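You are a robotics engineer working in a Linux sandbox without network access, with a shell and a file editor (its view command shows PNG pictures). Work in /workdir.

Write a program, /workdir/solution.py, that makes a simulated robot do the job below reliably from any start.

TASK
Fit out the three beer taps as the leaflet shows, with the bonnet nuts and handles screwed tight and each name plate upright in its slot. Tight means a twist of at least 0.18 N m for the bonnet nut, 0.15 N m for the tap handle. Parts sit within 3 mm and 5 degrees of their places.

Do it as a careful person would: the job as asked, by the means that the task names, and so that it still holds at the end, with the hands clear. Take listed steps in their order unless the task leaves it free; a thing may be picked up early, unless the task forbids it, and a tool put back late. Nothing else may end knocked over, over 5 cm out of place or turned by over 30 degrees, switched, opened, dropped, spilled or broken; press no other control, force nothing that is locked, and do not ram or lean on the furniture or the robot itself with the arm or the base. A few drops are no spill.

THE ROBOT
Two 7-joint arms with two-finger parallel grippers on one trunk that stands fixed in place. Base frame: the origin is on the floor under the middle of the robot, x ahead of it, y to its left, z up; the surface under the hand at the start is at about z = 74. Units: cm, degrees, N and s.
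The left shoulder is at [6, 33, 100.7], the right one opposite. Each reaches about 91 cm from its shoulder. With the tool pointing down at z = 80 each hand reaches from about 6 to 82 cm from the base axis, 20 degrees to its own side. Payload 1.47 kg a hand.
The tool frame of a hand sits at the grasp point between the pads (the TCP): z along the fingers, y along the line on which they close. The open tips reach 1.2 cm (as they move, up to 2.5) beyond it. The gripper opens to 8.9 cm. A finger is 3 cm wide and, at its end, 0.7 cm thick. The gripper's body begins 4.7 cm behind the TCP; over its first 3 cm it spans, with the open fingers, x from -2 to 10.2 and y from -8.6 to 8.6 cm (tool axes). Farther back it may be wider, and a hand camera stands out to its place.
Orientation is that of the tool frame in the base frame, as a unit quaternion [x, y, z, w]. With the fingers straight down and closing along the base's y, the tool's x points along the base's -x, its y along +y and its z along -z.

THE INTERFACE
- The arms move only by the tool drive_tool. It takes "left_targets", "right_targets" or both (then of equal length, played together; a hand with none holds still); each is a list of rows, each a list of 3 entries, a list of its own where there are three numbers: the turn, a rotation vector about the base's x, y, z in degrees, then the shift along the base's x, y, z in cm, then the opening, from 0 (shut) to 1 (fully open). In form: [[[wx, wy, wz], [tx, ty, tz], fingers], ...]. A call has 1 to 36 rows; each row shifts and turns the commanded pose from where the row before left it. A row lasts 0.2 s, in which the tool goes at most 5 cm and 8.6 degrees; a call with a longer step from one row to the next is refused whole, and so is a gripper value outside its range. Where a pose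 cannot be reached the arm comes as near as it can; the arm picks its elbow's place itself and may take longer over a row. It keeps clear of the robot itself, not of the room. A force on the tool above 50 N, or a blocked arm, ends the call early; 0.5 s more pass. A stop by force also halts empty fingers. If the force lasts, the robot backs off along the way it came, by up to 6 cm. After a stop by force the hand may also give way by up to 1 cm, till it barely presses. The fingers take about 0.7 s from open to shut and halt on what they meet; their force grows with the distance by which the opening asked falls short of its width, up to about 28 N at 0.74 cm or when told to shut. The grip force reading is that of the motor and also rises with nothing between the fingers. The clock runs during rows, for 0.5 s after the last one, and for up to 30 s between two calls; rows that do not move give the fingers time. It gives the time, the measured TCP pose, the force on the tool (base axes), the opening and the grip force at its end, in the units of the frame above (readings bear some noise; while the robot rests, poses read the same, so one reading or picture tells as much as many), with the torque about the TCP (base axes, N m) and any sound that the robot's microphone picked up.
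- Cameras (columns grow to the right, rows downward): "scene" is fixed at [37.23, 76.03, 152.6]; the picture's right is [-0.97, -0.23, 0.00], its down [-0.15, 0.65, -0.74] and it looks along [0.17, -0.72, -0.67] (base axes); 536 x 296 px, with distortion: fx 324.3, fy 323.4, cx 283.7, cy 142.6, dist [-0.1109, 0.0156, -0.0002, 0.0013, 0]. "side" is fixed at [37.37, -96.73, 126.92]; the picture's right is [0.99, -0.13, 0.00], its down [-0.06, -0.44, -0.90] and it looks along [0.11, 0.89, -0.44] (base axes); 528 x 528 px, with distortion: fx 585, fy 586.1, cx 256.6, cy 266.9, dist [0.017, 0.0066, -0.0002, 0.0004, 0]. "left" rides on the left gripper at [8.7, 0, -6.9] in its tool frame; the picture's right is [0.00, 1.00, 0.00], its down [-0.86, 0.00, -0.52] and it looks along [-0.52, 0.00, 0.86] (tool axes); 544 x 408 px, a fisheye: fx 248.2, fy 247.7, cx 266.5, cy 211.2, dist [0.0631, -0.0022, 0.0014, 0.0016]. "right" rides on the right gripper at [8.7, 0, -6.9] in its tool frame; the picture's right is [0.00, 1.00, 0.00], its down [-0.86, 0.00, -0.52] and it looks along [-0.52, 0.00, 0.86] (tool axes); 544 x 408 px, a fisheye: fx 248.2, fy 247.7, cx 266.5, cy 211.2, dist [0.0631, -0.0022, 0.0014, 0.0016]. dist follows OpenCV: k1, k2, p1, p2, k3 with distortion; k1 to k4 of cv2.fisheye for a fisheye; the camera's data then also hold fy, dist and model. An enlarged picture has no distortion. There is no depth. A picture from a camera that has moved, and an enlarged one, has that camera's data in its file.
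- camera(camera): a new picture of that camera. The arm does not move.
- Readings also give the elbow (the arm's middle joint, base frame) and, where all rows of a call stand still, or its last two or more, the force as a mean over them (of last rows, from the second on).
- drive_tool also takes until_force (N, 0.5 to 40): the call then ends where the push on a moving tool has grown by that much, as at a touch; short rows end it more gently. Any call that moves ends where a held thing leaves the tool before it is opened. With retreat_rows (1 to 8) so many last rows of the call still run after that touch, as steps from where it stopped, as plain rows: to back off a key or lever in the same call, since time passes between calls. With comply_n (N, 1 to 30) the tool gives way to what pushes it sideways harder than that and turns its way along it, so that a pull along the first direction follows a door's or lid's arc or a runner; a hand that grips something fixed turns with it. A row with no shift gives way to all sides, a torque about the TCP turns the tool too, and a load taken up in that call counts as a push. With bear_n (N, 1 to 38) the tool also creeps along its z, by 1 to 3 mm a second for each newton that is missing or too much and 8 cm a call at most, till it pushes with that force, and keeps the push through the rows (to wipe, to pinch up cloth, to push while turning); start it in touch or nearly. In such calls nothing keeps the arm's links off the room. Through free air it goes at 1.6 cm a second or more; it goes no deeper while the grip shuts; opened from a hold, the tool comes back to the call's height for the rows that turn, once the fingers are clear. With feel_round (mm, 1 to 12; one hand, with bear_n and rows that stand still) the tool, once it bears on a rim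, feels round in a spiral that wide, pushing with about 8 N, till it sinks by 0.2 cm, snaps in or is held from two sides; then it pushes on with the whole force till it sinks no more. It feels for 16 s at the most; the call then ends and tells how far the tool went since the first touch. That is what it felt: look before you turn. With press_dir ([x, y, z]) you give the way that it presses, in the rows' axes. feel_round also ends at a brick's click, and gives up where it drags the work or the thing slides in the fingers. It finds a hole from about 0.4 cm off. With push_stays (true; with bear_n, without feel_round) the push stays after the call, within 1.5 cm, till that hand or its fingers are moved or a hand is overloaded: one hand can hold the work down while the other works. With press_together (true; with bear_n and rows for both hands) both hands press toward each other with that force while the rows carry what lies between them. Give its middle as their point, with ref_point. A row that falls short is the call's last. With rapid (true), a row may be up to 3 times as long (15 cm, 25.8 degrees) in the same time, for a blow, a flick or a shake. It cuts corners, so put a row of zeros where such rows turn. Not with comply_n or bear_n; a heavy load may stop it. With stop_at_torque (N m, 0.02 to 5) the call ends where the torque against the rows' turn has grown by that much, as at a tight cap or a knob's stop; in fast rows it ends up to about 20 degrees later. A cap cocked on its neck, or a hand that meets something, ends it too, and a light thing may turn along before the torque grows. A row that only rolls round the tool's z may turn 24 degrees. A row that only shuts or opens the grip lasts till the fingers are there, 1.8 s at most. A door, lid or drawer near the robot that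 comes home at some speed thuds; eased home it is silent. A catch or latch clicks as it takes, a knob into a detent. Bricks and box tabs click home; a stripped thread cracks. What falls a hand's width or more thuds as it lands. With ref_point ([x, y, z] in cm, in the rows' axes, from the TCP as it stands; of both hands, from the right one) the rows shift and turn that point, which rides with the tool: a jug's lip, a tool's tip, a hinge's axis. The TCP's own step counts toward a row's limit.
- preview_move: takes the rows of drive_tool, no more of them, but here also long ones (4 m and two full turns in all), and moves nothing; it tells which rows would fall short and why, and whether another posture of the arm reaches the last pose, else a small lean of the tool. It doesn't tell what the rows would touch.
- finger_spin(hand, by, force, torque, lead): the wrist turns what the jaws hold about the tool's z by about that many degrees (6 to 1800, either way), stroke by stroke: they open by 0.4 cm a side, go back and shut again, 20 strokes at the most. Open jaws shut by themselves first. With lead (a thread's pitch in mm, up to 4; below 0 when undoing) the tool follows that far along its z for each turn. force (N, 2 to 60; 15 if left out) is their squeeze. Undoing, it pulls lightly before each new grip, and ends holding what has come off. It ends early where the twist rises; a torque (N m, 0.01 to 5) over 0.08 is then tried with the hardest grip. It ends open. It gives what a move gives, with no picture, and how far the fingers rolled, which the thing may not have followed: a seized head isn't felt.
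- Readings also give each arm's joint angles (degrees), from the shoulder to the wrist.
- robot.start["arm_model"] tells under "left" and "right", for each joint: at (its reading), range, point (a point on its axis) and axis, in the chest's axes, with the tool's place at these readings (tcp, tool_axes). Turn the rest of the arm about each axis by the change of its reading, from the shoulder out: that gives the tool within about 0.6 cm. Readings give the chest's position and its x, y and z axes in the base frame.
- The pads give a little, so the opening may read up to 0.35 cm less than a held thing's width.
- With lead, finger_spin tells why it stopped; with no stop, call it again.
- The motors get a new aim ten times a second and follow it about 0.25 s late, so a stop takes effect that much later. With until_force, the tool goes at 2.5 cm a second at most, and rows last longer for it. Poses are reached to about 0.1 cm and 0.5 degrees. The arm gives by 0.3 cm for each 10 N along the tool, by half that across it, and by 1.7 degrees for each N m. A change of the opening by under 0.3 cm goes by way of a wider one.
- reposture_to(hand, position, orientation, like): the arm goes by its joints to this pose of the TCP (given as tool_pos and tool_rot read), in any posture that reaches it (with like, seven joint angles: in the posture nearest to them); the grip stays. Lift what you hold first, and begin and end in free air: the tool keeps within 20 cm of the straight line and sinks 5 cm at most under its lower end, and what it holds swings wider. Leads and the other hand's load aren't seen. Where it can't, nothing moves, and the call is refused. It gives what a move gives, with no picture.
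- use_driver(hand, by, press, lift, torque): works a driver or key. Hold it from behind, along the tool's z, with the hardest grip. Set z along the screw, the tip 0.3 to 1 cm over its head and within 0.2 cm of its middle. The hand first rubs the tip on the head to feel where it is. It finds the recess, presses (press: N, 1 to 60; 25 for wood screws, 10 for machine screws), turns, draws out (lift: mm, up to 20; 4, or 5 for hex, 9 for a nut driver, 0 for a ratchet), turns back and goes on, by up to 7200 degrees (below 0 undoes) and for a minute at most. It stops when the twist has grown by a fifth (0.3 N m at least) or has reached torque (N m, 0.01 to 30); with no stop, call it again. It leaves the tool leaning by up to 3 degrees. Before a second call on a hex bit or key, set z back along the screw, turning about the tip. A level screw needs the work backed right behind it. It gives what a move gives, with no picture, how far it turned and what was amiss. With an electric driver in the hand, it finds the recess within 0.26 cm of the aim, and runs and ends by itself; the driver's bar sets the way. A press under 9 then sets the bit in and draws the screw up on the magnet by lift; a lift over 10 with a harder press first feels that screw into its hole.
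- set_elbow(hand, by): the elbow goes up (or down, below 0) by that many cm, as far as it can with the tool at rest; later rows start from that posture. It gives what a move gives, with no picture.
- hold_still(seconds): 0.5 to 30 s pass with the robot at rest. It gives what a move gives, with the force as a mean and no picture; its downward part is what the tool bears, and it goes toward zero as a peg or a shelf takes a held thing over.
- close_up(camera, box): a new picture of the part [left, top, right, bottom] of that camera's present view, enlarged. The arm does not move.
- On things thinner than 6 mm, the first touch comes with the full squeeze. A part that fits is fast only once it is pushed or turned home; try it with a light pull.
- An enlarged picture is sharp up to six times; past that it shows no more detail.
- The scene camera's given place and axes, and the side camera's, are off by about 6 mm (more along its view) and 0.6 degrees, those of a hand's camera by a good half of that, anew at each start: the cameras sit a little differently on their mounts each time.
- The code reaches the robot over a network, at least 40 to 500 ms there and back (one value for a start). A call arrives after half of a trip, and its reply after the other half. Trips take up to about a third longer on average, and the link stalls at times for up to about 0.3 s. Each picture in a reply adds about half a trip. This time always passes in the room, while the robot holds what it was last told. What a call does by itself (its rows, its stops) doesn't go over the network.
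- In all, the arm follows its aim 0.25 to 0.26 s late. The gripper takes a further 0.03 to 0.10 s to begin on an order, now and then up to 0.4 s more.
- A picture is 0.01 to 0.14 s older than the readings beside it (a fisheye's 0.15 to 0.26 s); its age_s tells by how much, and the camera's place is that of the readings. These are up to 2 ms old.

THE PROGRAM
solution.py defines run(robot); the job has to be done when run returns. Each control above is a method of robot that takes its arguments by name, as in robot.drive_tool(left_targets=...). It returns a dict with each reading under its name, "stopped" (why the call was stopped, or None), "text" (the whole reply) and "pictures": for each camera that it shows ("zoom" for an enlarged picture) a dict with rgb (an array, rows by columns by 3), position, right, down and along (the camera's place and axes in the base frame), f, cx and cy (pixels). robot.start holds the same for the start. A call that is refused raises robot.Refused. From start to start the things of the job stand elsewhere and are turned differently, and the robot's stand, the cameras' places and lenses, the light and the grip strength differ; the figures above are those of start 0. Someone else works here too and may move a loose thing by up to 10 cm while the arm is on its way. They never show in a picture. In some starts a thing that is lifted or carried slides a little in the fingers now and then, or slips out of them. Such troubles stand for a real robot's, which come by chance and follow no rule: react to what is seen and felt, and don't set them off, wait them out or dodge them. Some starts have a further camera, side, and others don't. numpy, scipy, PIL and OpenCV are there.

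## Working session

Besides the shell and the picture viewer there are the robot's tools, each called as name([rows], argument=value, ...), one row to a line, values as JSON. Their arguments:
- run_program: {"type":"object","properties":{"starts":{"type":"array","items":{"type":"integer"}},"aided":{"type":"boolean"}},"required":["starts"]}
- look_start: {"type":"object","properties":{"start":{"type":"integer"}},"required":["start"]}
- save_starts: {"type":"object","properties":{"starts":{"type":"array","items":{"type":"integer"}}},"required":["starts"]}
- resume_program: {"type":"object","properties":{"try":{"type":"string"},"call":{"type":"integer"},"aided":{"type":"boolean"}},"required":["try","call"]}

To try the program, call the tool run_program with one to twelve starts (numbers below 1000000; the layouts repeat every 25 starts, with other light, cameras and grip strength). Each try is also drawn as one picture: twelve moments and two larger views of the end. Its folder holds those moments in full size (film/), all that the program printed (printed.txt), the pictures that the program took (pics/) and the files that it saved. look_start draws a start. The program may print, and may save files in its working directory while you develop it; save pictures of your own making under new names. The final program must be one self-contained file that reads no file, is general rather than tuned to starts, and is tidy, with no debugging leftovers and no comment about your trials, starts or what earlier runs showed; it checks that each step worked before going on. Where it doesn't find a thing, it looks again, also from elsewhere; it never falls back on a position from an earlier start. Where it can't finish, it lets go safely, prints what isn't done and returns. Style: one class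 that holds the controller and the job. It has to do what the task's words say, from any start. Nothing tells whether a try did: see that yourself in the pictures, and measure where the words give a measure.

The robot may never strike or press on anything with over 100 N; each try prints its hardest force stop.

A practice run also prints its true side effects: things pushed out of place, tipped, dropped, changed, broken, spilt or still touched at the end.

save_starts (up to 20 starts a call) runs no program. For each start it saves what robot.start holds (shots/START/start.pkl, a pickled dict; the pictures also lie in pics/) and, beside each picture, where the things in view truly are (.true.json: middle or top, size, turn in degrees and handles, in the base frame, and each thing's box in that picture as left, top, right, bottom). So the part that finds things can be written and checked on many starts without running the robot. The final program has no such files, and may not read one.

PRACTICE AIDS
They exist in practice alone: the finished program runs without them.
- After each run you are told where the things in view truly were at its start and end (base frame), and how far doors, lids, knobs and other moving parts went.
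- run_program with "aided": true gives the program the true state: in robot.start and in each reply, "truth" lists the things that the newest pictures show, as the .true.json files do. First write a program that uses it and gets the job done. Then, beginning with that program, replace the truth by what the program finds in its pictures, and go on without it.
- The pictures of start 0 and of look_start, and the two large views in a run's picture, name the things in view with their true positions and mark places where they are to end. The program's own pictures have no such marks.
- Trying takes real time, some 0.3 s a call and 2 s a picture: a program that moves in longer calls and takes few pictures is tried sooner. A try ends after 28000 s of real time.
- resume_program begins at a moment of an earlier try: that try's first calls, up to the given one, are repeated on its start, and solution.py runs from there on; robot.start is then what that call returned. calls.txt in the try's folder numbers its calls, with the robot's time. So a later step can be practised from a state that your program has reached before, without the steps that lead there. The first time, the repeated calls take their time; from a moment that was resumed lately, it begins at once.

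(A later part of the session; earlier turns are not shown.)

```bash
cd /workdir && sed -n 850,1250p job.py
```

```text
            yield [self.within_reach(hand, self.shifted(end, Z * (height - end[2, 3]))) for end in (start, goal)] + [goal]
        for attempt in range(40):
            tops = [self.shifted(end, Z * self.random.uniform(0, max(1, 101 - end[2, 3]))) for end in (start, goal)]
            via = ends[0] + self.random.uniform(0.1, 0.9) * (ends[1] - ends[0]) + self.random.uniform([-14, -8, 0], [3, 8, 0])
            via[2] = self.random.uniform(92, 106)
            yield [self.within_reach(hand, pose) for pose in (tops[0], self.pose(via, tops[attempt % 2][:3, :3]), tops[1])] + [goal]

    def plan_route(self, hand, goal, onward=None):
        """The rows of a route to the goal that keeps clear of everything and from whose end the arm can go onward, or None."""
        beyond = [] if onward is None else self.line(goal, onward)
        start, cloud = self.tool(hand), self.moving_cloud(hand)
        shapes = self.obstacles() + [self.table]
        end_gaps = self.clearances(cloud, [start, goal], shapes)
        for corners in self.routes(hand, start, goal):
            for extra_twist in (0, 1):
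                legs = [(a, b, extra_twist * (np.abs(a - b)[:3, :3].max() > 1e-6))
                        for a, b in zip([start] + corners, corners) if np.abs(a - b).max() > 1e-6]
                rows = [pose for a, b, twist in legs for pose in self.line(a, b, twist) + [b]][:-1]
                if not rows:
                    return [goal]
                if not self.can_follow(hand, rows + beyond, shapes):
                    continue
                fine = np.array([pose for leg in legs for pose in self.line(*leg, step=1.5)])
                wanted = np.full(len(fine), 1.8)
                for gap, end in zip(end_gaps, (start, goal)):
                    aside = np.linalg.norm(fine[:, :2, 3] - end[:2, 3], axis=1) + 5 * np.abs(fine - end)[:, :3, :3].max((1, 2))
                    wanted = np.minimum(wanted, min(gap - 0.15, 0.5) + 0.25 * aside)
                if all(np.all(self.clearances(cloud, fine[first::5], shapes) >= wanted[first::5]) for first in range(min(5, len(fine)))):
                    return rows
        return None

    def go_to(self, hand, goal, onward=None):
        """Go to a pose from which the arm can go onward. Returns False where there is no free way."""
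        rows = self.plan_route(hand, goal, onward)
        if rows:
            self.travel(hand, goal, rows)
        return bool(rows)

    def travel(self, hand, goal, rows):
        stopped = self.follow(hand, rows + [goal] * 2)
        error = np.linalg.inv(goal) @ self.tool(hand)
        if self.load[hand] is not None and not self.holds(hand):
            raise self.Setback("the %s slipped out" % self.load[hand].kind)
        if stopped or np.linalg.norm(error[:3, 3]) > 1.5 or np.linalg.norm(self.turn_of(error)) > 5:
            raise self.Setback("the %s arm did not arrive" % hand)

    def is_parked(self, hand):
        return np.linalg.norm(self.tool(hand)[:3, 3] - PARKING * [1, SIDE[hand], 1]) < 3

    def park(self, hand):
        """Take an arm to its own side, out of the other's way."""
        self.unwind(hand)
        if not self.is_parked(hand):
            poses = [self.pose(PARKING * [1, SIDE[hand], 1], self.downward(yaw)) for yaw in range(0, 360, 30)]
            poses = [pose for pose in poses if self.posture(hand, pose, margin=40) is not None]
            self.travel_to_any(hand, sorted(poses, key=lambda pose: -np.sum(pose[:3, :3] * self.tool(hand)[:3, :3])))

    def travel_to_any(self, hand, poses, down=0.0):
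        """Go to the first of the poses to which there is a free way, with so much left to go down, and return it."""
        poses, again = itertools.tee(itertools.islice(poses, 5))
        for choice in (poses, again):
            for pose in choice:
                if (choice is poses or self.reposture(hand, pose)) and self.go_to(hand, pose, self.shifted(pose, -Z * down)):
                    return pose
        raise self.Setback("no free way for the %s arm" % hand)

    def unwind(self, hand):
        """Long moves let the upper arm drift round its own axis, or the wrist flip over: undo that."""
        angles = self.joints(hand)
        if abs(angles[2]) > 60 or angles[5] < -10:
            self.reposture(hand)

    def rise(self, hand):
        """Take a hand high above the table; where no route is found, straight up as far as the arm follows."""
        tool = self.tool(hand)
        for height, most in itertools.product((108, 104, 101), (46, 56)):
            high = self.within_reach(hand, self.pose([min(tool[0, 3], most), tool[1, 3], max(tool[2, 3], height)], tool[:3, :3]))
            if self.go_to(hand, high):
                return
        high = self.within_reach(hand, self.shifted(tool, Z * max(0, 104 - tool[2, 3])))
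        if self.clearances(self.moving_cloud(hand), self.line(tool, high, step=1.0), self.obstacles()).min() > 0.3:
            self.creep(hand, high, force=10)

    def reposture(self, hand, goal=None):
        """High above the table, bring the arm into its plain posture with the elbow up, turned for a goal if one is given.

        Returns whether that could be done."""
        self.rise(hand)
        high = self.tool(hand)
        if goal is None:
            axes = high[:3, :3] if self.load[hand] is not None else self.turn(self.swing(high[:3, 2], -Z)) @ high[:3, :3]
            poses = [self.pose(high[:3, 3], self.turn(Z * yaw) @ axes) for yaw in (0, 45, -45, 90, -90, 135, -135, 180)]
        else:
            poses = [self.pose([x, goal[1, 3], z], goal[:3, :3]) for z in (106, 102) for x in (46, 52, 40)]
        for pose in poses if high[2, 3] > 99 else []:
            pose = self.within_reach(hand, pose)
            like = self.posture(hand, pose, margin=20 if goal is None else 10)
            if like is not None:
                with contextlib.suppress(self.Setback):
                    self.call("reposture_to", hand=hand, position=pose[:3, 3].tolist(),
                              orientation=Rotation.from_matrix(pose[:3, :3]).as_quat().tolist(), like=like.tolist())
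                    return True
        return False

    def view_from(self, hand, eye, target, yaw=None):
        """Bring the camera to eye, looking at the target; yaw is the turn of the hand to prefer. Returns whether it can."""
        liked = self.tool(hand)[:3, :3] if yaw is None else self.downward(yaw)
        poses = sorted(self.viewpoints(np.array(eye, float), target), key=lambda pose: -np.sum(pose[:3, :3] * liked))
        gaps = self.clearances(self.hand_cloud(self.opening[hand]), poses, self.obstacles() + [self.table])
        poses = (pose for pose, gap in zip(poses, gaps) if gap > 1.5 and self.posture(hand, pose, margin=15) is not None)
        for pose in itertools.islice(poses, 4):
            self.make_way(hand)
            if self.go_to(hand, pose):
                return True
        return False

    # ------------------------------------------------------------------ looking

    def wide_view(self, hand):
        return self.develop(self.snapshot(hand))

    def survey(self):
        """Look over the whole table, measure the block and the cameras, and find every part; each time from other places."""
        again = self.reading is not self.robot.start
        self.mount_error = {hand: np.zeros(6) for hand in HANDS}
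        self.fixtures = {"unknown": [self.box([55, 0, TABLE + 7], [35, 70, 7]), self.box([95, 0, TABLE + 13], [25, 70, 13])]}
        views = [self.develop(self.picture(hand, self.lens[hand])) for hand in HANDS if not again]
        shift = self.random.uniform(-4, 4, 3) * [1, 1, 0.5] * again
        for hand in HANDS:
            for eye, target, yaw in STATIONS:
                if self.view_from(hand, *np.multiply([eye, target], [1, SIDE[hand], 1]) + shift, yaw * SIDE[hand]):
                    views.append(self.wide_view(hand))
        self.block = self.find_block(views)
        if self.block is None:
            raise self.Setback("the tap block is not to be seen")
        self.note_fixtures(views)
        close = self.views_of_block("right", shift) + self.views_of_block("left", shift)
        self.block, share = self.calibrate(close, self.block)
        if share < 0.4:
            raise self.Setback("the tap block could not be measured")
        for view in views + close:
            self.mounted(view)
            view.depth = self.hand_mask(view) * np.float32(FAR)
        self.note_fixtures(views + close)
        del self.fixtures["unknown"]
        self.find_parts(views + close)

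    def note_fixtures(self, views):
        self.fixtures = {"taps": self.placed(self.block, self.tap_shapes())}
        self.occlude(views, self.fixtures["taps"])
        self.find_furniture(views)
        self.fixtures["unknown"] = self.placed(self.block, [self.box([-5, 0, 5.5], [30, 60, 5.5])])

    def table_area(self):
        return self.block[:2, 3] + [-34, -57], self.block[:2, 3] + [28, 57]

    def views_of_block(self, hand, shift):
        """Enlarged pictures of the block from above, from the side and from the front."""
        views = []
        for eye, target, yaw in BLOCK_STATIONS:
            eye, target = self.carry(self.block, np.multiply([eye, target], [1, SIDE[hand], 1]))
            if any(self.view_from(hand, eye + shift + [-back, SIDE[hand] * aside, back / 2], target, yaw * SIDE[hand])
                   for back, aside in ((0, 0), (0, 8), (5, 0), (5, 16), (10, 16))):
                self.call("hold_still", seconds=0.5)
                views.append(self.develop(self.close_up(hand, target, 15)))
        return views

    def make_way(self, hand):
        """Park the other arm."""
        self.park(HANDS[1 - HANDS.index(hand)])

    def part_edges(self, kind, eye):
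        if kind in PROFILES:
            return self.lathe_edges(PROFILES[kind], eye, 0.15)
        if kind == "plate":
            arc = np.radians(np.linspace(0, 90, 5))
            corner = [3, 6] + PLATE_CORNER * (np.c_[np.cos(arc), np.sin(arc)] - 1)
            frame = self.pose(X * -0.25, np.array([Y, Z, X]).T)
            rows = self.prism_edges(np.vstack([[3, 0], corner, corner[::-1] * [-1, 1], [-3, 0]]), 0.5,
                                    self.carry(np.linalg.inv(frame), eye), 0.2)
            return np.c_[self.carry(frame, rows[:, :3]), rows[:, 3:] @ frame[:3, :3].T]
        rows = [self.prism_edges(self.rectangle(2.7, 17.4), 1.6, eye, 0.5)]
        for y in TAPS.values():
            corners = np.c_[self.rectangle(0.325, 3.075) + [0, y], [1.6] * 4]
            rows += [self.strokes(corners[::2], corners[1::2], 0.5), self.strokes(corners[1::2], corners[2::-2], 0.1)]
        for centre in (DOWEL * [1, side, 0] for side in (1, -1)):
            rows.append(self.lathe_edges([(1, 1.6), (0.45, 1.6), (0.45, 0)], eye - centre, 0.15) + np.r_[centre, 0, 0, 0])
        return np.vstack(rows)

    def edges_of(self, kind, above=-1.0):
        """A function that gives the edges of a part, as far as they lie above a height on it, for an eye."""
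        def edges(eye):
            rows = self.part_edges(kind, eye)
            return rows[rows[:, 2] > above]
        return edges

    @staticmethod
    def height(kind):
        return 2 * BOXES[kind][2] if kind in BOXES else PROFILES[kind][:, 1].max()

    def middle(self, part, pose=None):
        return self.carry(part.pose if pose is None else pose, Z * self.height(part.kind) / 2)

    @staticmethod
    def stance(part):
        """How a part rests: 0 upright, 1 lying, 2 in a way that leads to upright only by way of lying."""
        up = part.pose[2, :3]
        if abs(up[2]) < 0.7:
            return 2 if part.kind == "plate" and abs(up[1]) > 0.7 else 1
        return 2 if up[2] < 0 and len(RESTS[part.kind]) > 2 else 0

    def stood(self, part, axes, ground):
        """The pose of a part that is so turned, with its middle over a point and its lowest point on it."""
        pose = self.pose(axes=axes)
        return self.shifted(pose, ground - [*self.middle(part, pose)[:2], self.part_cloud(part.kind, pose)[:, 2].min()])

    def guesses(self, part, eye, any_way):
        """Poses that a part may have which is seen from the eye: as it is thought to rest, or in any way."""
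        centre = self.middle(part)
        grounds = np.unique(self.grounded(centre + self.grid((-2, -2), (3, 3), 0, 2), part)[..., 2].round(2))
        if any_way and part.kind != "rail":
            turns = [self.turn(Z * yaw) @ self.turn(rest) for rest in RESTS[part.kind]
                     for yaw in range(0, 360, 12 if part.kind == "plate" or 0 < rest[1] < 180 else 360)]
            poses = [self.stood(part, axes, np.r_[centre[:2], ground]) for axes in turns for ground in grounds]
        else:
            rises = grounds - self.grounded(centre, part)[2]
            poses = [self.shifted(part.pose, Z * rise) for rise in rises if abs(rise) < (2 if part.kind in PROFILES else 0.01)]
        slant = (eye - centre) * [1, 1, 0] / (eye - centre)[2]
        return [self.shifted(pose, slant * (self.middle(part, pose) - centre)[2]) for pose in poses]

    def portrait(self, hand, part):
        """An enlarged picture of a resting part, with what hides it entered."""
        view = self.close_up(hand, self.middle(part), KINDS[part.kind].view)
        self.occlude([view], self.obstacles(without=[part], skip=("leaflet", "boards")))
        return view

    def measure(self, views, part, any_way=False):
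        """Correct the pose of a resting part from enlarged pictures. Returns whether it was there."""
        def edges_at(pose):
            return self.edges_of(part.kind, 1.4 if part.kind == "plate" and pose[2, 2] > 0.9 else -1)

        def searched(guess, reach, step, yaws):
            turns = part.kind in BOXES or abs(guess[2, 2]) < 0.9
            step *= 1.9 if turns else 1
            return self.search(views, edges_at(guess), self.around(guess, reach, step, yaws if turns else [0]), step)

        def fitted(near, views, wide=False):
            loose = part.kind not in RINGS and (abs(near[2, 2]) < 0.9 or any_way and part.kind in BOXES)
            spread = [0.5, 0.5, 0.3, 3, 3, 3] if loose else [0.5, 0.5, 0.03, 0.1, 0.1, 3]
            return self.fit(views, edges_at(near), lambda values: self.nudged(near, values[:3], values[3:]), spread,
                            (0.4, 0.3) * wide + (0.2, 0.12, 0.08))

        guesses = self.guesses(part, views[0].eye, any_way)
        if any_way:
            found = [searched(guess, 0.8 if part.kind in RINGS else 2.8, 0.1, (-4, 0, 4)) for guess in guesses]
            nears = [pose for pose, _ in sorted(found, key=lambda pair: -pair[1])[:36]]
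        else:
            nears = [searched(guess, 1.3, 0.08, np.arange(-6, 6.1, 1.5))[0] for guess in guesses]
        results = [fitted(near, views, wide=any_way and part.kind not in RINGS) for near in nears]
        if len(views) > 1:
            results = [(pose, np.mean([fitted(pose, [view])[1] for view in views])) for pose, _ in results]
        pose, share = max(results, key=lambda result: result[1])
        for view in views:
            self.seen_at(view, part, pose, edges_at(pose), share)
        if share < KINDS[part.kind].sure:
            return False
        part.pose = pose
        return True

    def measure_held(self, hand):
        """Find in an enlarged picture how the held part sits in the fingers. Returns by how much that has changed."""
        part, tool = self.load[hand], self.tool(hand)
        view = self.close_up(hand, self.carry(tool @ part.in_hand, KINDS[part.kind].watch), KINDS[part.kind].view)
        if part.kind != "rail":
            view.depth[:] = FAR
        edges, known = self.edges_of(part.kind), tool @ part.in_hand
        pads = self.shifted(tool, self.carry(known, Z * KINDS[part.kind].hold) - tool[:3, 3])

        def slid(pose, shift, turn):
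            return pads @ self.pose(shift, self.turn(turn)) @ np.linalg.inv(pads) @ pose

        def refined(near):
            spread = [0.3, 0.1, 0.2, 3 if part.kind == "handle" else 0.5, 3, 0.5]
            return self.fit([view], edges, lambda values: slid(near, values[:3], values[3:]), spread, (0.2, 0.12, 0.08))

        pose, share = refined(known)
        shifts = self.grid((-1.6, -1.6), (1.61, 1.61), 0, 0.13).reshape(-1, 3)[:, [0, 2, 1]] @ tool[:3, :3].T
        leans = (0, 4, -4, 8, -8, 13, -13) if part.kind == "handle" else (0,)
        for turn in sorted(itertools.product(leans, (0, 5, -5, 10, -10, 16, -16, 23, -23), (0,)), key=np.linalg.norm):
            if share < 0.8:
                turned = slid(known, 0 * Z, turn)
                near, _ = self.search([view], edges, [self.shifted(turned, shift) for shift in shifts], 0.13)
                pose, share = max((pose, share), refined(near), key=lambda result: result[1])
        self.seen_at(view, part, pose, edges, share)
        if share < KINDS[part.kind].sure:
            raise self.Setback("the %s is not seen in the fingers" % part.kind)
        slide = np.linalg.inv(known) @ pose
        change = max(np.linalg.norm(slide[:3, 3]), np.linalg.norm(self.turn_of(slide)) / 14)
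        if change > 0.25 or part.kind not in RINGS:
            part.in_hand = np.linalg.inv(tool) @ pose
        return change

    def seen_at(self, view, part, pose, edges, share):
        pass

    def face(self, part, unlike=()):
        """Bring a camera to a place with a clear view of a resting part, unlike the views given. Returns its hand, or None."""
        centre, shapes = self.middle(part), self.obstacles(without=[part])
        cloud = self.part_cloud(part.kind, part.pose)
        cloud = cloud[::len(cloud) // 25 + 1]
        options = []
        for reach, slope, bearing in itertools.product((17, 26), (40, 55, 70, 82), range(0, 360, 30)):
            sight = self.turn(Z * bearing) @ self.turn(Y * -slope)[:, 0]
            eye = centre + (reach + KINDS[part.kind].view - 3) * sight
            rays = cloud + np.arange(1, 22, 0.4)[:, None, None] * self.unit(eye - cloud)
            worth = 3 * np.mean(self.distances(rays.reshape(-1, 3), shapes).reshape(rays.shape[:2]).min(0) > 0.35)
            worth += (part.kind == "plate") * min(abs(sight @ part.pose[:3, 0]), 0.55) * 2 - reach / 30 - abs(slope - 65) / 100
            worth -= sum(5 * max(0, sight @ self.unit(view.eye - centre) - 0.8) for view in unlike)
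            for hand in HANDS:
                stretch = np.linalg.norm(eye - self.arm[hand].points[1])
                options.append((worth - max(0, stretch - 55) / 20 - self.is_parked(hand) / 5, hand, eye))
        for _, hand, eye in sorted(options, key=lambda option: -option[0])[:80]:
            if self.view_from(hand, eye, centre):
                self.call("hold_still", seconds=0.5)
                return hand
        return None

    def inspect(self, part):
        """Find from two places close by how a part rests. Returns False where it is seen not to be there."""
        views = []
        for _ in range(2):
            hand = self.face(part, unlike=views)
            if hand is not None:
                views.append(self.portrait(hand, part))
        part.inspected = not views or self.measure(views, part, any_way=True)
        return part.inspected

    def locate(self, part):
        """Make sure of where a part is. If it is not there, look round that place, and then all over the table."""
        if part.pose is not None and (part.inspected or self.inspect(part)):
            return
        if part.pose is not None:
            self.lose(part, self.middle(part))
        views = []
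        for near, least in ((part.near, 0.45), (None, 0.33), (None, 0.22)):
            views += self.search_views(near)
            area = self.table_area()
            if near is not None:
                area = np.maximum(near[:2] - 26, area[0]), np.minimum(near[:2] + 26, area[1])
            for score, pose in self.candidates(views, part, area, 3) if views else []:
                if score > least:
                    part.pose = pose
                    if self.inspect(part):
                        return
                    self.rule_out(part)
        part.not_at = []
        raise self.Setback("a %s is not to be found" % part.kind)

    def rule_out(self, part):
        """What was taken for a part is something else: forget the part's pose, and pass over that place in the search."""
        middle = self.middle(part)
        part.not_at.append(self.rod(middle - 2 * Z, middle + 2 * Z, 0.2))
        self.lose(part, middle if part.near is None else part.near)

    def search_views(self, near):
        """Wide pictures round a place, or without one of the whole table, with the known things entered."""
        shift = self.random.uniform(-4, 4, 3) * [1, 1, 0]
        if near is None:
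            stations = [(hand, self.carry(self.block, np.multiply([eye, target], [1, SIDE[hand], 1]) + shift))
                        for hand in HANDS for eye, target in SEARCH_STATIONS]
        else:
            ground = np.array([*near[:2], TABLE]) + shift / 2
            stations = [(HANDS[int(near[1] < 0)], (ground + offset, ground + np.multiply(offset, [0.3, 0.3, 0])))
                        for offset in ([-12, 9, 32], [-12, -9, 32], [4, -9, 36], [4, 9, 36])]
        views = [self.wide_view(hand) for hand, (eye, target) in stations if self.view_from(hand, eye, target)]
        self.occlude(views, self.fixtures["taps"] + self.fixtures["leaflet"])
        for part in self.parts:
            if part.pose is not None:
                self.occlude(views, self.placed(part.pose, self.part_shapes(part.kind)), blank=part.kind != "rail")
        return views

    # ------------------------------------------------------------------ choosing a grasp

    def grasp_pose(self, axes, width, floor):
        """The tool's pose with its pads round the origin, as deep as they may go without passing the floor."""
        pad = (self.grid((-1.5, -3.8), (1.51, 0.01), 0, 0.1).reshape(-1, 3)[:, [0, 2, 1]] + Z * self.tip(width)) @ axes.T
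        height = max(floor - pad[:, 2].min(), -(self.tip(width) - 2.2) * axes[2, 2])
        chord = pad[np.abs(pad[:, 2] + height - max(0.0, floor)) < 0.25].mean(0)
        return self.pose([*-chord[:2], height], axes)

    def holds_on(self, part, anywhere):
        """The points by which a part may be held, each with a cost and the line across it on which the fingers close.

        With anywhere, those are added that only do for carrying."""
        hold, axes = Z * KINDS[part.kind].hold, part.pose[:3, :3]
        if part.kind == "rail":
            return [(abs(by) / 2, hold + Y * by, axes[:, 0]) for by in (0, 3, -3, 6, -6)]
        if part.kind == "plate":
            return [(0, hold, axes[:, 1])] + [(0.5, Z * BOXES["plate"][2], axes[:, 2])] * anywhere
        lying = self.stance(part) == 1
        offsets = [0] + ([-1.5, -3, -4.5, -6.5] if lying else [1.2, 2.0]) * (part.kind == "handle" and anywhere)
```

```bash
cd /workdir && sed -n 1250,1620p job.py
```

```text
        offsets = [0] + ([-1.5, -3, -4.5, -6.5] if lying else [1.2, 2.0]) * (part.kind == "handle" and anywhere)
        ends = [(2, Z * self.height(part.kind) / 2, axes[:, 2])] * (part.kind in RINGS and lying and anywhere)
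        return ends + [(abs(by) / 2, hold + Z * by, self.unit(np.cross(Z, axes[:, 2])) if lying else None) for by in offsets]

    def grasps(self, part, holds):
        """Ways to take a part as it rests, as pairs of a cost and a tool pose."""
        kind, upright = KINDS[part.kind], self.stance(part) == 0
        lowest = self.part_cloud(part.kind, part.pose)[:, 2].min()
        asides = (0, 0.5, -0.5, 0.9, -0.9) if part.kind in RINGS or upright == (part.kind == "handle") else (0,)
        found = []
        for cost, hold, across in holds:
            anchor = self.carry(part.pose, hold)
            ground = self.grounded(anchor, part)[2]
            floor = max(ground, lowest - 0.1, anchor[2] - 1.5) + 0.14
            if upright:
                floor = max(lowest + kind.floor, ground + 0.14)
            if across is None:
                turns = [self.turn(Z * yaw) for yaw in range(0, 360, 15)]
            elif abs(across[2]) < 0.5:
                yaw = np.degrees(np.arctan2(across[1], across[0]))
                turns = [self.turn(self.swing(across * [1, 1, 0], across)) @ self.turn(Z * (yaw + by)) for by in (90, -90)]
                floor += abs(across[2]) * (kind.width / 2 + SLACK)
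            else:
                continue
            for pitch in (0, 15, -15, 30, -30, 45, -45, 55, -55, 65):
                level = self.grasp_pose(self.downward(0, pitch), kind.width, floor - anchor[2])
                for aside in asides:
                    pose = self.shifted(level, X * aside)
                    x, _, z = np.linalg.inv(pose)[:3, 3]
                    if aside == 0 or min(1.55 - abs(x), self.tip(kind.width) - z) > 0.25:
                        found += [(cost + abs(pitch) / 12 + (pitch < 0) + 2.5 * abs(aside), self.pose(anchor, axes) @ pose) for axes in turns]
        return found

    def backed(self, pose, by):
        return self.shifted(pose, -by * pose[:3, 2])

    def gaps(self, cloud, poses, moves, shapes):
        """For each pose, the least gap of the cloud to the shapes over the moves, a function of the pose each."""
        reach = np.linalg.norm(cloud, axis=1).max() + 14
        shapes = [shape for shape in shapes
                  if np.linalg.norm(shape.pose[:3, 3] - poses[0][:3, 3]) < reach + np.linalg.norm(shape.half)]
        gaps = np.array([np.min(cloud @ pose[2, :3]) + pose[2, 3] - TABLE for pose in poses])
        gaps = np.where(gaps > 0.02, 3.0, -1.0)
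        for move in moves:
            still_free = np.flatnonzero(gaps > 0)
            for batch in np.array_split(still_free, len(still_free) // 60 + 1) if len(still_free) else []:
                gaps[batch] = np.minimum(gaps[batch], self.clearances(cloud, [move(poses[i]) for i in batch], shapes))
        return gaps

    def free_grasps(self, part, shapes, holds):
        """The grasps that keep clear of the shapes, with a higher cost where they only just do."""
        grasps = self.grasps(part, holds)
        if not grasps:
            return []
        costs, poses = zip(*grasps)
        width = KINDS[part.kind].width
        approach = [lambda pose, by=by: self.backed(pose, by) for by in (0, 1.5, 3.5, HOVER)]
        gaps = self.gaps(self.hand_cloud(width + SLACK), poses, approach, shapes)
        gaps = np.minimum(gaps, self.gaps(self.hand_cloud(width), poses, approach[:1], shapes))
        own = self.gaps(self.hand_cloud(width + SLACK), poses, approach[:1], self.placed(part.pose, self.part_shapes(part.kind)))
        return [(cost + 4 * max(0, 1 - gap / 1.2) ** 2, pose) for cost, pose, gap, clear in zip(costs, poses, gaps, own)
                if gap > 0.12 and clear > 0.1]

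    def lift_path(self, part, grasp, shapes):
        """The shift by which a grasped part comes free, straight up if that can be, or None."""
        cloud = np.vstack([self.hand_cloud(KINDS[part.kind].width), self.part_cloud(part.kind, np.linalg.inv(grasp) @ part.pose)])
        shapes = [shape for shape in shapes if shape.half[2] > 0.75]
        for shift in [Z * 4.0] + ([] if part.kind == "plate" else [-5.0 * grasp[:3, 2], -8.0 * grasp[:3, 2]]):
            gaps = self.clearances(cloud, [self.shifted(grasp, shift * share) for share in (0, 0.25, 0.5, 0.75, 1)], shapes)
            if gaps[1:].min() >= min(gaps[0], 0.1) - 0.02 and gaps[-1] > 0.3:
                return shift
        return None

    def placings(self, hand, part, in_hand, target):
        """Tool poses at which the held part sits on the target and the hand has room, the best first."""
        seats = target.poses
        if part.kind in PROFILES and abs(seats[0][2, 2]) < 0.5:
            seats, in_hand = [self.spun(seat, -Z) for seat in seats], self.spun(in_hand, Z)
        poses = [seat @ np.linalg.inv(in_hand) for seat in seats]
        width, shapes = KINDS[part.kind].width, self.obstacles(without=[part])
        rises = [lambda pose, by=by: self.shifted(pose, Z * by * target.rise) for by in (0, 0.5, 1)]
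        lowest = [self.shifted(pose, Z * 0.5 * (self.load[hand] is part and not target.seat)) for pose in poses]
        gaps = np.min([self.gaps(self.hand_cloud(opening), lowest, rises, shapes) for opening in (width, width + SLACK)], axis=0)
        now = self.tool(hand)[:3, :3]
        for i in np.argsort([6 * max(0, 0.8 - gap) - np.sum(pose[:3, :3] * now) for pose, gap in zip(poses, gaps)]):
            wrist = self.backed(poses[i], WRIST_BACK)[2, 3] - WRIST_ASIDE * np.linalg.norm(poses[i][:2, 2])
            if gaps[i] > 0.06 and wrist > TABLE + WRIST_ROOM + 2 and all(
                    self.posture(hand, rise(poses[i])) is not None for rise in rises[::2]):
                yield poses[i]

    def can_place(self, hand, part, in_hand, target):
        return next(self.placings(hand, part, in_hand, target), None) is not None

    @staticmethod
    def has_failed(part, hand, pose):
        return any(hand == plan.hand and np.sum(pose[:3, :3] * plan.pose[:3, :3]) > 2.85 for plan in part.failed)

    def transfers(self, part, target, shapes=None):
        """Plans by which a part can be taken to the target, the best first."""
        shapes = self.obstacles(without=[part]) if shapes is None else shapes
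        options, verdicts = [], {}
        for cost, grasp in self.free_grasps(part, shapes, self.holds_on(part, anywhere=not target.seat)):
            lean = np.degrees(np.arccos(np.clip(-target.poses[0][2, :3] @ part.pose[:3, :3].T @ grasp[:3, 2], -1, 1)))
            cost += max(0, lean - 45) / 6 * (abs(target.poses[0][2, 2]) > 0.5 or part.kind in BOXES)
            for hand in HANDS:
                if not self.has_failed(part, hand, grasp):
                    away = max(0, -SIDE[hand] * (grasp[1, 3] + target.poses[0][1, 3])) / 40
                    options.append((cost + away - 0.2 * np.sum(grasp[:3, :3] * self.tool(hand)[:3, :3]), hand, grasp))
        for _, hand, grasp in sorted(options, key=lambda option: option[0]):
            in_hand = np.linalg.inv(grasp) @ part.pose
            key = hand, tuple(in_hand[:3, 2 * (part.kind in PROFILES):].round(1).ravel())
            if verdicts.get(key) is False or any(self.posture(hand, self.backed(grasp, by)) is None for by in (0, HOVER)):
                continue
            if key not in verdicts:
                verdicts[key] = self.can_place(hand, part, in_hand, target)
            lift = self.lift_path(part, grasp, shapes) if verdicts[key] else None
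            if lift is not None and self.posture(hand, self.shifted(grasp, lift)) is not None:
                yield Plan(hand, grasp, lift)

    def seat(self, kind, tap):
        """Where a part is put on: the poses that it may have there, and from how high it is lowered."""
        pose = self.block @ self.pose(KINDS[kind].seat + Y * TAPS.get(tap, 0))
        yaws = range(0, 360, 180 if kind in BOXES else 15)
        entry = {"rail": DOWEL[2], "plate": 11.6}.get(kind, LEVER[2])
        return SimpleNamespace(poses=[pose @ self.pose(axes=self.turn(Z * yaw)) for yaw in yaws], seat=True,
                               rise=entry + 1.5 - KINDS[kind].seat[2])

    def room(self, part, poses):
        """How open and near the table is round a part at each pose, up to 1 where a hand can take it from any side."""
        cloud = self.part_cloud(part.kind, np.eye(4))[::9]
        shapes = self.obstacles(without=[part]) + self.placed(self.block, [self.box([TABLE_EDGE - 10, 0, 0], [10, 80, 1])])
        raised = [self.shifted(pose, Z * 7) for pose in poses]
        stretch = np.min([np.linalg.norm(np.array(poses)[:, :2, 3] - arm.points[1, :2], axis=1) for arm in self.arm.values()], axis=0)
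        return np.min([self.clearances(cloud, poses, shapes) / 3, self.clearances(cloud, raised, shapes, 6.0) / 6,
                       (REACH + 16 - stretch) / 14], axis=0)

    def open_places(self, part, away_from=()):
        """Targets for a part that is set aside, the better first: nearer to upright, with its top to the robot, as it rests."""
        stance, rests, around = self.stance(part), RESTS[part.kind], range(0, 360, 30)
        if part.kind == "plate" and stance < 2:
            others = self.obstacles(without=[part], skip=tuple(self.fixtures))
            for slot in self.slots:
                if self.distances(self.middle(part, slot)[None], others)[0] > 1:
                    yield SimpleNamespace(poses=[slot, slot @ self.pose(axes=self.turn(Z * 180))], seat=True, rise=3.0)
        if stance > (part.kind not in RINGS):
            for drop in (0.4, 1.3):
                yield self.open_place(part, self.turn(rests[stance - 1]), around, away_from, drop)
        if stance == 1:
            yield self.open_place(part, self.turn(rests[1]), (150, 180, 210), away_from)
        if stance or part.kind != "plate":
            yield self.open_place(part, part.pose[:3, :3], around, away_from)

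    def open_place(self, part, axes, yaws, away_from, drop=0.0):
        """A target on the open table, where both hands reach, for a part so turned; it may be let go from a little above it."""
        places = self.carry(self.block, self.grid((-26, -36), (-7, 37), 0, 3).reshape(-1, 3))
        ways = np.linalg.norm((places - self.middle(part))[:, :2], axis=1)
        turned = [self.stood(part, self.turn(Z * yaw) @ axes, Z * drop) for yaw in yaws]
        room = np.array([self.room(part, [self.shifted(pose, place) for place in places])
                         for pose in (turned[:1] if part.kind in RINGS else turned)])
        costs = np.linalg.norm(places[:, :2] - [44, 0], axis=1) / 30 + ways / 40 + 9 * (ways < 4) - 8 * room
        if self.part_cloud(part.kind, turned[0])[:, 2].max() > 5:
            costs += np.maximum(0, 26 - np.linalg.norm(places - self.block[:3, 3], axis=1)) / 4
        costs += (25 - self.distances(places, away_from, 25.0)) / 4
        best = np.argsort(costs + np.zeros((len(turned), 1)), axis=None, kind="stable")[:36]
        return SimpleNamespace(poses=[self.shifted(turned[i // len(places)], places[i % len(places)]) for i in best],
                               seat=False, rise=3.0, drop=drop)

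    # ------------------------------------------------------------------ taking and putting

    def holds(self, hand):
        part = self.load[hand]
        return part is not None and abs(self.reading[hand + "_opening"] - part.width + 0.05) < 0.4

    def fetch(self, part, target):
        """Take a part in a way that lets it be put on the target. Returns the hand, or None where there is no such way."""
        plan = self.seize(part, lambda: self.transfers(part, target))
        if plan is None:
            return None
        if part.kind == "plate" and part.near is None:
            self.slots.append(part.pose)
        lifted = self.shifted(self.tool(plan.hand), plan.shift)
        if self.creep(plan.hand, lifted, force=12, step=1.0) or not self.holds(plan.hand):
            raise self.Setback("the %s did not come up" % part.kind)
        part.failed, part.not_at = [], []
        return plan.hand

    def seize(self, part, plans):
        """Shut the fingers on a part by the best of the plans, which are made anew if it has moved. Returns that plan, or None."""
        for _ in range(4):
            if part.pose is None:
                self.locate(part)
            plan = self.hover(plans(), KINDS[part.kind].width + SLACK)
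            if plan is None:
                return None
            grasp = self.adjusted(plan.hand, part, plan.pose)
            if grasp is not None:
                part.failed.append(plan)
                self.take(plan.hand, part, grasp)
                return plan
        raise self.Setback("the %s could not be reached" % part.kind)

    def hover(self, plans, opening):
        """Follow the first of the plans to which there is a way, and stop short of the part."""
        plans, again = itertools.tee(plans)
        for choice, count in ((plans, 12), (again, 3)):
            for plan in itertools.islice(choice, count):
                above = self.backed(plan.pose, HOVER)
                self.make_way(plan.hand)
                self.unwind(plan.hand)
                self.opening[plan.hand] = opening
                if (choice is plans or self.reposture(plan.hand, above)) and self.go_to(plan.hand, above, plan.pose):
                    return plan
        return None

    def adjusted(self, hand, part, pose):
        """The hovering hand's goal after a last look at the part, or None where it has to be planned anew."""
        known, inspected, part.inspected = part.pose, part.inspected, False
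        if not (self.measure([self.portrait(hand, part)], part) or inspected):
            self.locate(part)
            return None
        old, new = (self.carry(one, Z * KINDS[part.kind].hold) for one in (known, part.pose))
        pose = self.pose(new, self.turn(Z * self.turn_of(part.pose @ np.linalg.inv(known))[2])) @ self.pose(-old) @ pose
        gap = self.gaps(self.hand_cloud(self.opening[hand]), [pose], [lambda pose: pose], self.obstacles(without=[part]))[0]
        return pose if gap > 0.03 else None

    def approach(self, hand, part, goal):
        """From above a part, go along the fingers to the goal."""
        self.creep(hand, self.backed(goal, HOVER - 2.5))
        met = self.creep(hand, self.backed(goal, 0.5))
        if not met:
            self.settle(hand, goal, 0.1)
        if met or np.linalg.norm(self.tool(hand)[:3, 3] - goal[:3, 3]) > 0.35:
            self.creep(hand, self.backed(goal, HOVER), force=15)
            raise self.Setback("the fingers met something beside the %s" % part.kind)

    def take(self, hand, part, grasp):
        """From above a part: go down and shut the fingers on it."""
        self.approach(hand, part, grasp)
        if np.ptp(self.part_cloud(part.kind, part.pose)[:, 2]) < 0.7 or part.kind == "washer" and grasp[2, 2] > -0.9:
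            self.grip(hand, KINDS[part.kind].width + 0.6)
            self.creep(hand, self.shifted(grasp, -0.8 * Z), force=2.5, step=0.15)
        self.load[hand], part.in_hand = part, np.linalg.inv(self.tool(hand)) @ part.pose
        part.in_hand[1, 3] -= self.middle(part, part.in_hand)[1]
        part.width = self.width_at(part, grasp)
        self.grip(hand, 0)
        if not self.holds(hand):
            self.let_go(hand)
            if len(part.failed) > 2:
                self.rule_out(part)
            self.locate(part)
            raise self.Setback("the %s was not between the fingers" % part.kind)

    def width_at(self, part, grasp):
        """How wide a part is between the pads."""
        if part.kind != "handle":
            return self.height(part.kind) if abs(grasp[:3, 1] @ part.pose[:3, 2]) > 0.7 else KINDS[part.kind].width
        pads = self.carry(np.linalg.inv(part.pose) @ grasp, [[x, 0, z] for x in (-1.5, 1.5) for z in (0, 2.5)])[:, 2]
        return 2 * np.interp(np.linspace(pads.min(), pads.max()), *PROFILES["handle"][1:-1, ::-1].T).max()

    def let_go(self, hand):
        """Open the fingers and back away."""
        part, self.load[hand] = self.load[hand], None
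        self.grip(hand, KINDS[part.kind].width + SLACK)
        self.back_away(hand)

    def back_away(self, hand):
        tool = self.tool(hand)
        ways = [[self.within_reach(hand, pose, spare=0) for pose in self.line(tool, goal, step=1.3)]
                for goal in (self.backed(tool, 5), self.shifted(tool, Z * 5))]
        self.follow(hand, max(ways, key=lambda poses: self.clearances(self.moving_cloud(hand), poses, self.obstacles()).min()))

    def bring(self, hand, target, aside=0 * Z):
        """Carry the held part over the target and line it up. Returns the tool's pose with the part seated."""
        part = self.load[hand]
        for _ in range(3):
            poses = (self.shifted(pose, Z * target.rise) for pose in self.placings(hand, part, part.in_hand, target))
            above = self.travel_to_any(hand, poses, down=target.rise) @ part.in_hand
            if self.measure_held(hand) < 0.35:
                break
        pose = self.tool(hand) @ part.in_hand
        if part.kind in PROFILES:
            above[:3, :3] = self.turn(self.swing(pose[:3, 2], above[:3, 2])) @ pose[:3, :3]
        above = above @ np.linalg.inv(part.in_hand)
        self.settle(hand, self.shifted(above, aside))
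        return self.shifted(above, -Z * target.rise)

    def put_on(self, hand, target):
        """Lower the held part onto its seat, feeling for the way in, and let go once it is home."""
        part, kind = self.load[hand], KINDS[self.load[hand].kind]
        for attempt in range(4):
            aside = self.turn(Z * 120 * attempt) @ X * 0.18 * (attempt > 0)
            seated = self.bring(hand, target, aside)
            self.creep(hand, self.shifted(seated, aside - 0.7 * Z), force=4, step=0.3)
            if self.holds(hand) and self.tool(hand)[2, 3] > seated[2, 3] + 0.25:
                self.follow(hand, [self.tool(hand)] * 4, bear_n=kind.push, feel_round=3, press_dir=[0, 0, -1])
            if not self.holds(hand):
                raise self.Setback("the %s slipped out" % part.kind)
            miss = self.tool(hand)[:3, 3] - seated[:3, 3]
            self.note("put", part.kind, miss)
            if np.linalg.norm(miss[:2]) < 0.6 and -0.5 < miss[2] < 0.3:
                part.pose = target.poses[0]
                self.let_go(hand)
                return
            self.creep(hand, self.shifted(self.tool(hand), Z * (target.rise - miss[2])), force=15)
        raise self.Setback("the %s did not go home" % part.kind)

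    def put_down(self, hand, target):
        """Lower the held part until it touches the table, and let go."""
        part = self.load[hand]
        resting = self.bring(hand, target)
        self.creep(hand, self.shifted(resting, -(0.6 + target.drop) * Z), force=3, step=0.3)
        if not self.holds(hand):
            raise self.Setback("the %s slipped out" % part.kind)
        part.pose = self.shifted(resting, -target.drop * Z) @ part.in_hand
        self.let_go(hand)
        if target.drop:
            self.locate(part)

    def note(self, *words):
        pass

    # ------------------------------------------------------------------ parts that are hemmed in

    def leaning(self):
        """Tool axes with the fingers down or leaning in any direction, each with a cost."""
        leans = [0 * Z] + [self.turn(Z * bearing) @ Y * lean for lean in (12, 22, 32, 42, 52, 62) for bearing in range(0, 360, 15)]
        return [(np.linalg.norm(lean) / 200, self.turn(lean) @ self.downward(0)) for lean in leans]

    def touches(self, part):
        """Poses of the shut hand with its lowest corner or edge on top of a part, each with a cost."""
        top = np.array([*self.middle(part)[:2], self.part_cloud(part.kind, part.pose)[:, 2].max()])
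        tips = np.array([[x, y, self.tip(0) - 0.05] for x in (-1.35, 1.35) for y in (-0.7, 0.7)])
        slippery = part.kind not in RINGS or self.stance(part) == 1
        for (cost, axes), yaw in itertools.product(self.leaning(), range(0, 360, 15)):
            axes = axes @ self.turn(Z * yaw)
            heights = tips @ axes[2]
            lowest = tips[heights < heights.min() + 0.15]
            for aside in (0, 1, -1) if np.ptp(lowest[:, 0]) else (0,):
                yield (cost + 1.5 * slippery + 0.05 * len(lowest) + 0.15 * abs(aside),
                       self.pose(top - axes @ (lowest.mean(0) + X * aside), axes))

    def hooks(self, part, direction):
        """Poses of the shut hand with a flat side of its fingers just behind a part that is to go in a direction, each with a cost."""
        frame = self.pose(self.grounded(self.middle(part), part), np.array([direction, np.cross(Z, direction), Z]).T)
        cloud = self.part_cloud(part.kind, np.linalg.inv(frame) @ part.pose)
        cloud = cloud[np.abs(cloud[:, 1]) < 1.7]
        rear, top = cloud[:, 0].min() - 0.25, cloud[:, 2].max()
        depth = max(0.3, top - 0.7)
        fingers = self.skin(self.box(Z * (self.tip(0) - 1.5), [1.55, 0.7, 1.5]), 0.25)
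        for (cost, axes), yaw in itertools.product(self.leaning(), range(0, 360, 90)):
            axes = self.spun(self.pose(axes=axes), np.cross(Y, axes[:, 2]))[:3, :3] @ self.turn(Z * yaw)
            points = fingers @ axes.T
            points = points[points[:, 2] < points[:, 2].min() + top - depth + 0.3]
            front = points[points[:, 0] > points[:, 0].max() - 0.3]
            place = [rear - front[:, 0].max(), -front[:, 1].mean(), depth - points[:, 2].min()]
            yield cost + 1.1 - 0.2 * np.ptp(front[:, 1]), frame @ self.pose(place, axes)

    def clear_contacts(self, contacts, shapes, count):
        """The best of the contacts to which the shut hand can come, each with its cost, its pose and its gap to the shapes."""
        cloud = self.hand_cloud(0)
        approach = [lambda pose, by=by: self.shifted(self.backed(pose, by), Z * (0.6 if by else -0.15)) for by in (0, 0.1, 2, 4, HOVER)]
        costs, poses = map(np.array, zip(*contacts))
        for thinning, keep in ((12, len(poses)), (3, count), (1, count)):
            gaps = self.gaps(cloud[::thinning], poses, approach, shapes)
            best = [i for i in np.argsort(costs - np.minimum(gaps, 1.0)) if gaps[i] > 0.1][:keep]
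            costs, poses, gaps = costs[best], poses[best], gaps[best]
            if not best:
                break
        return list(zip(costs, poses, gaps))

    def slides(self, part):
```

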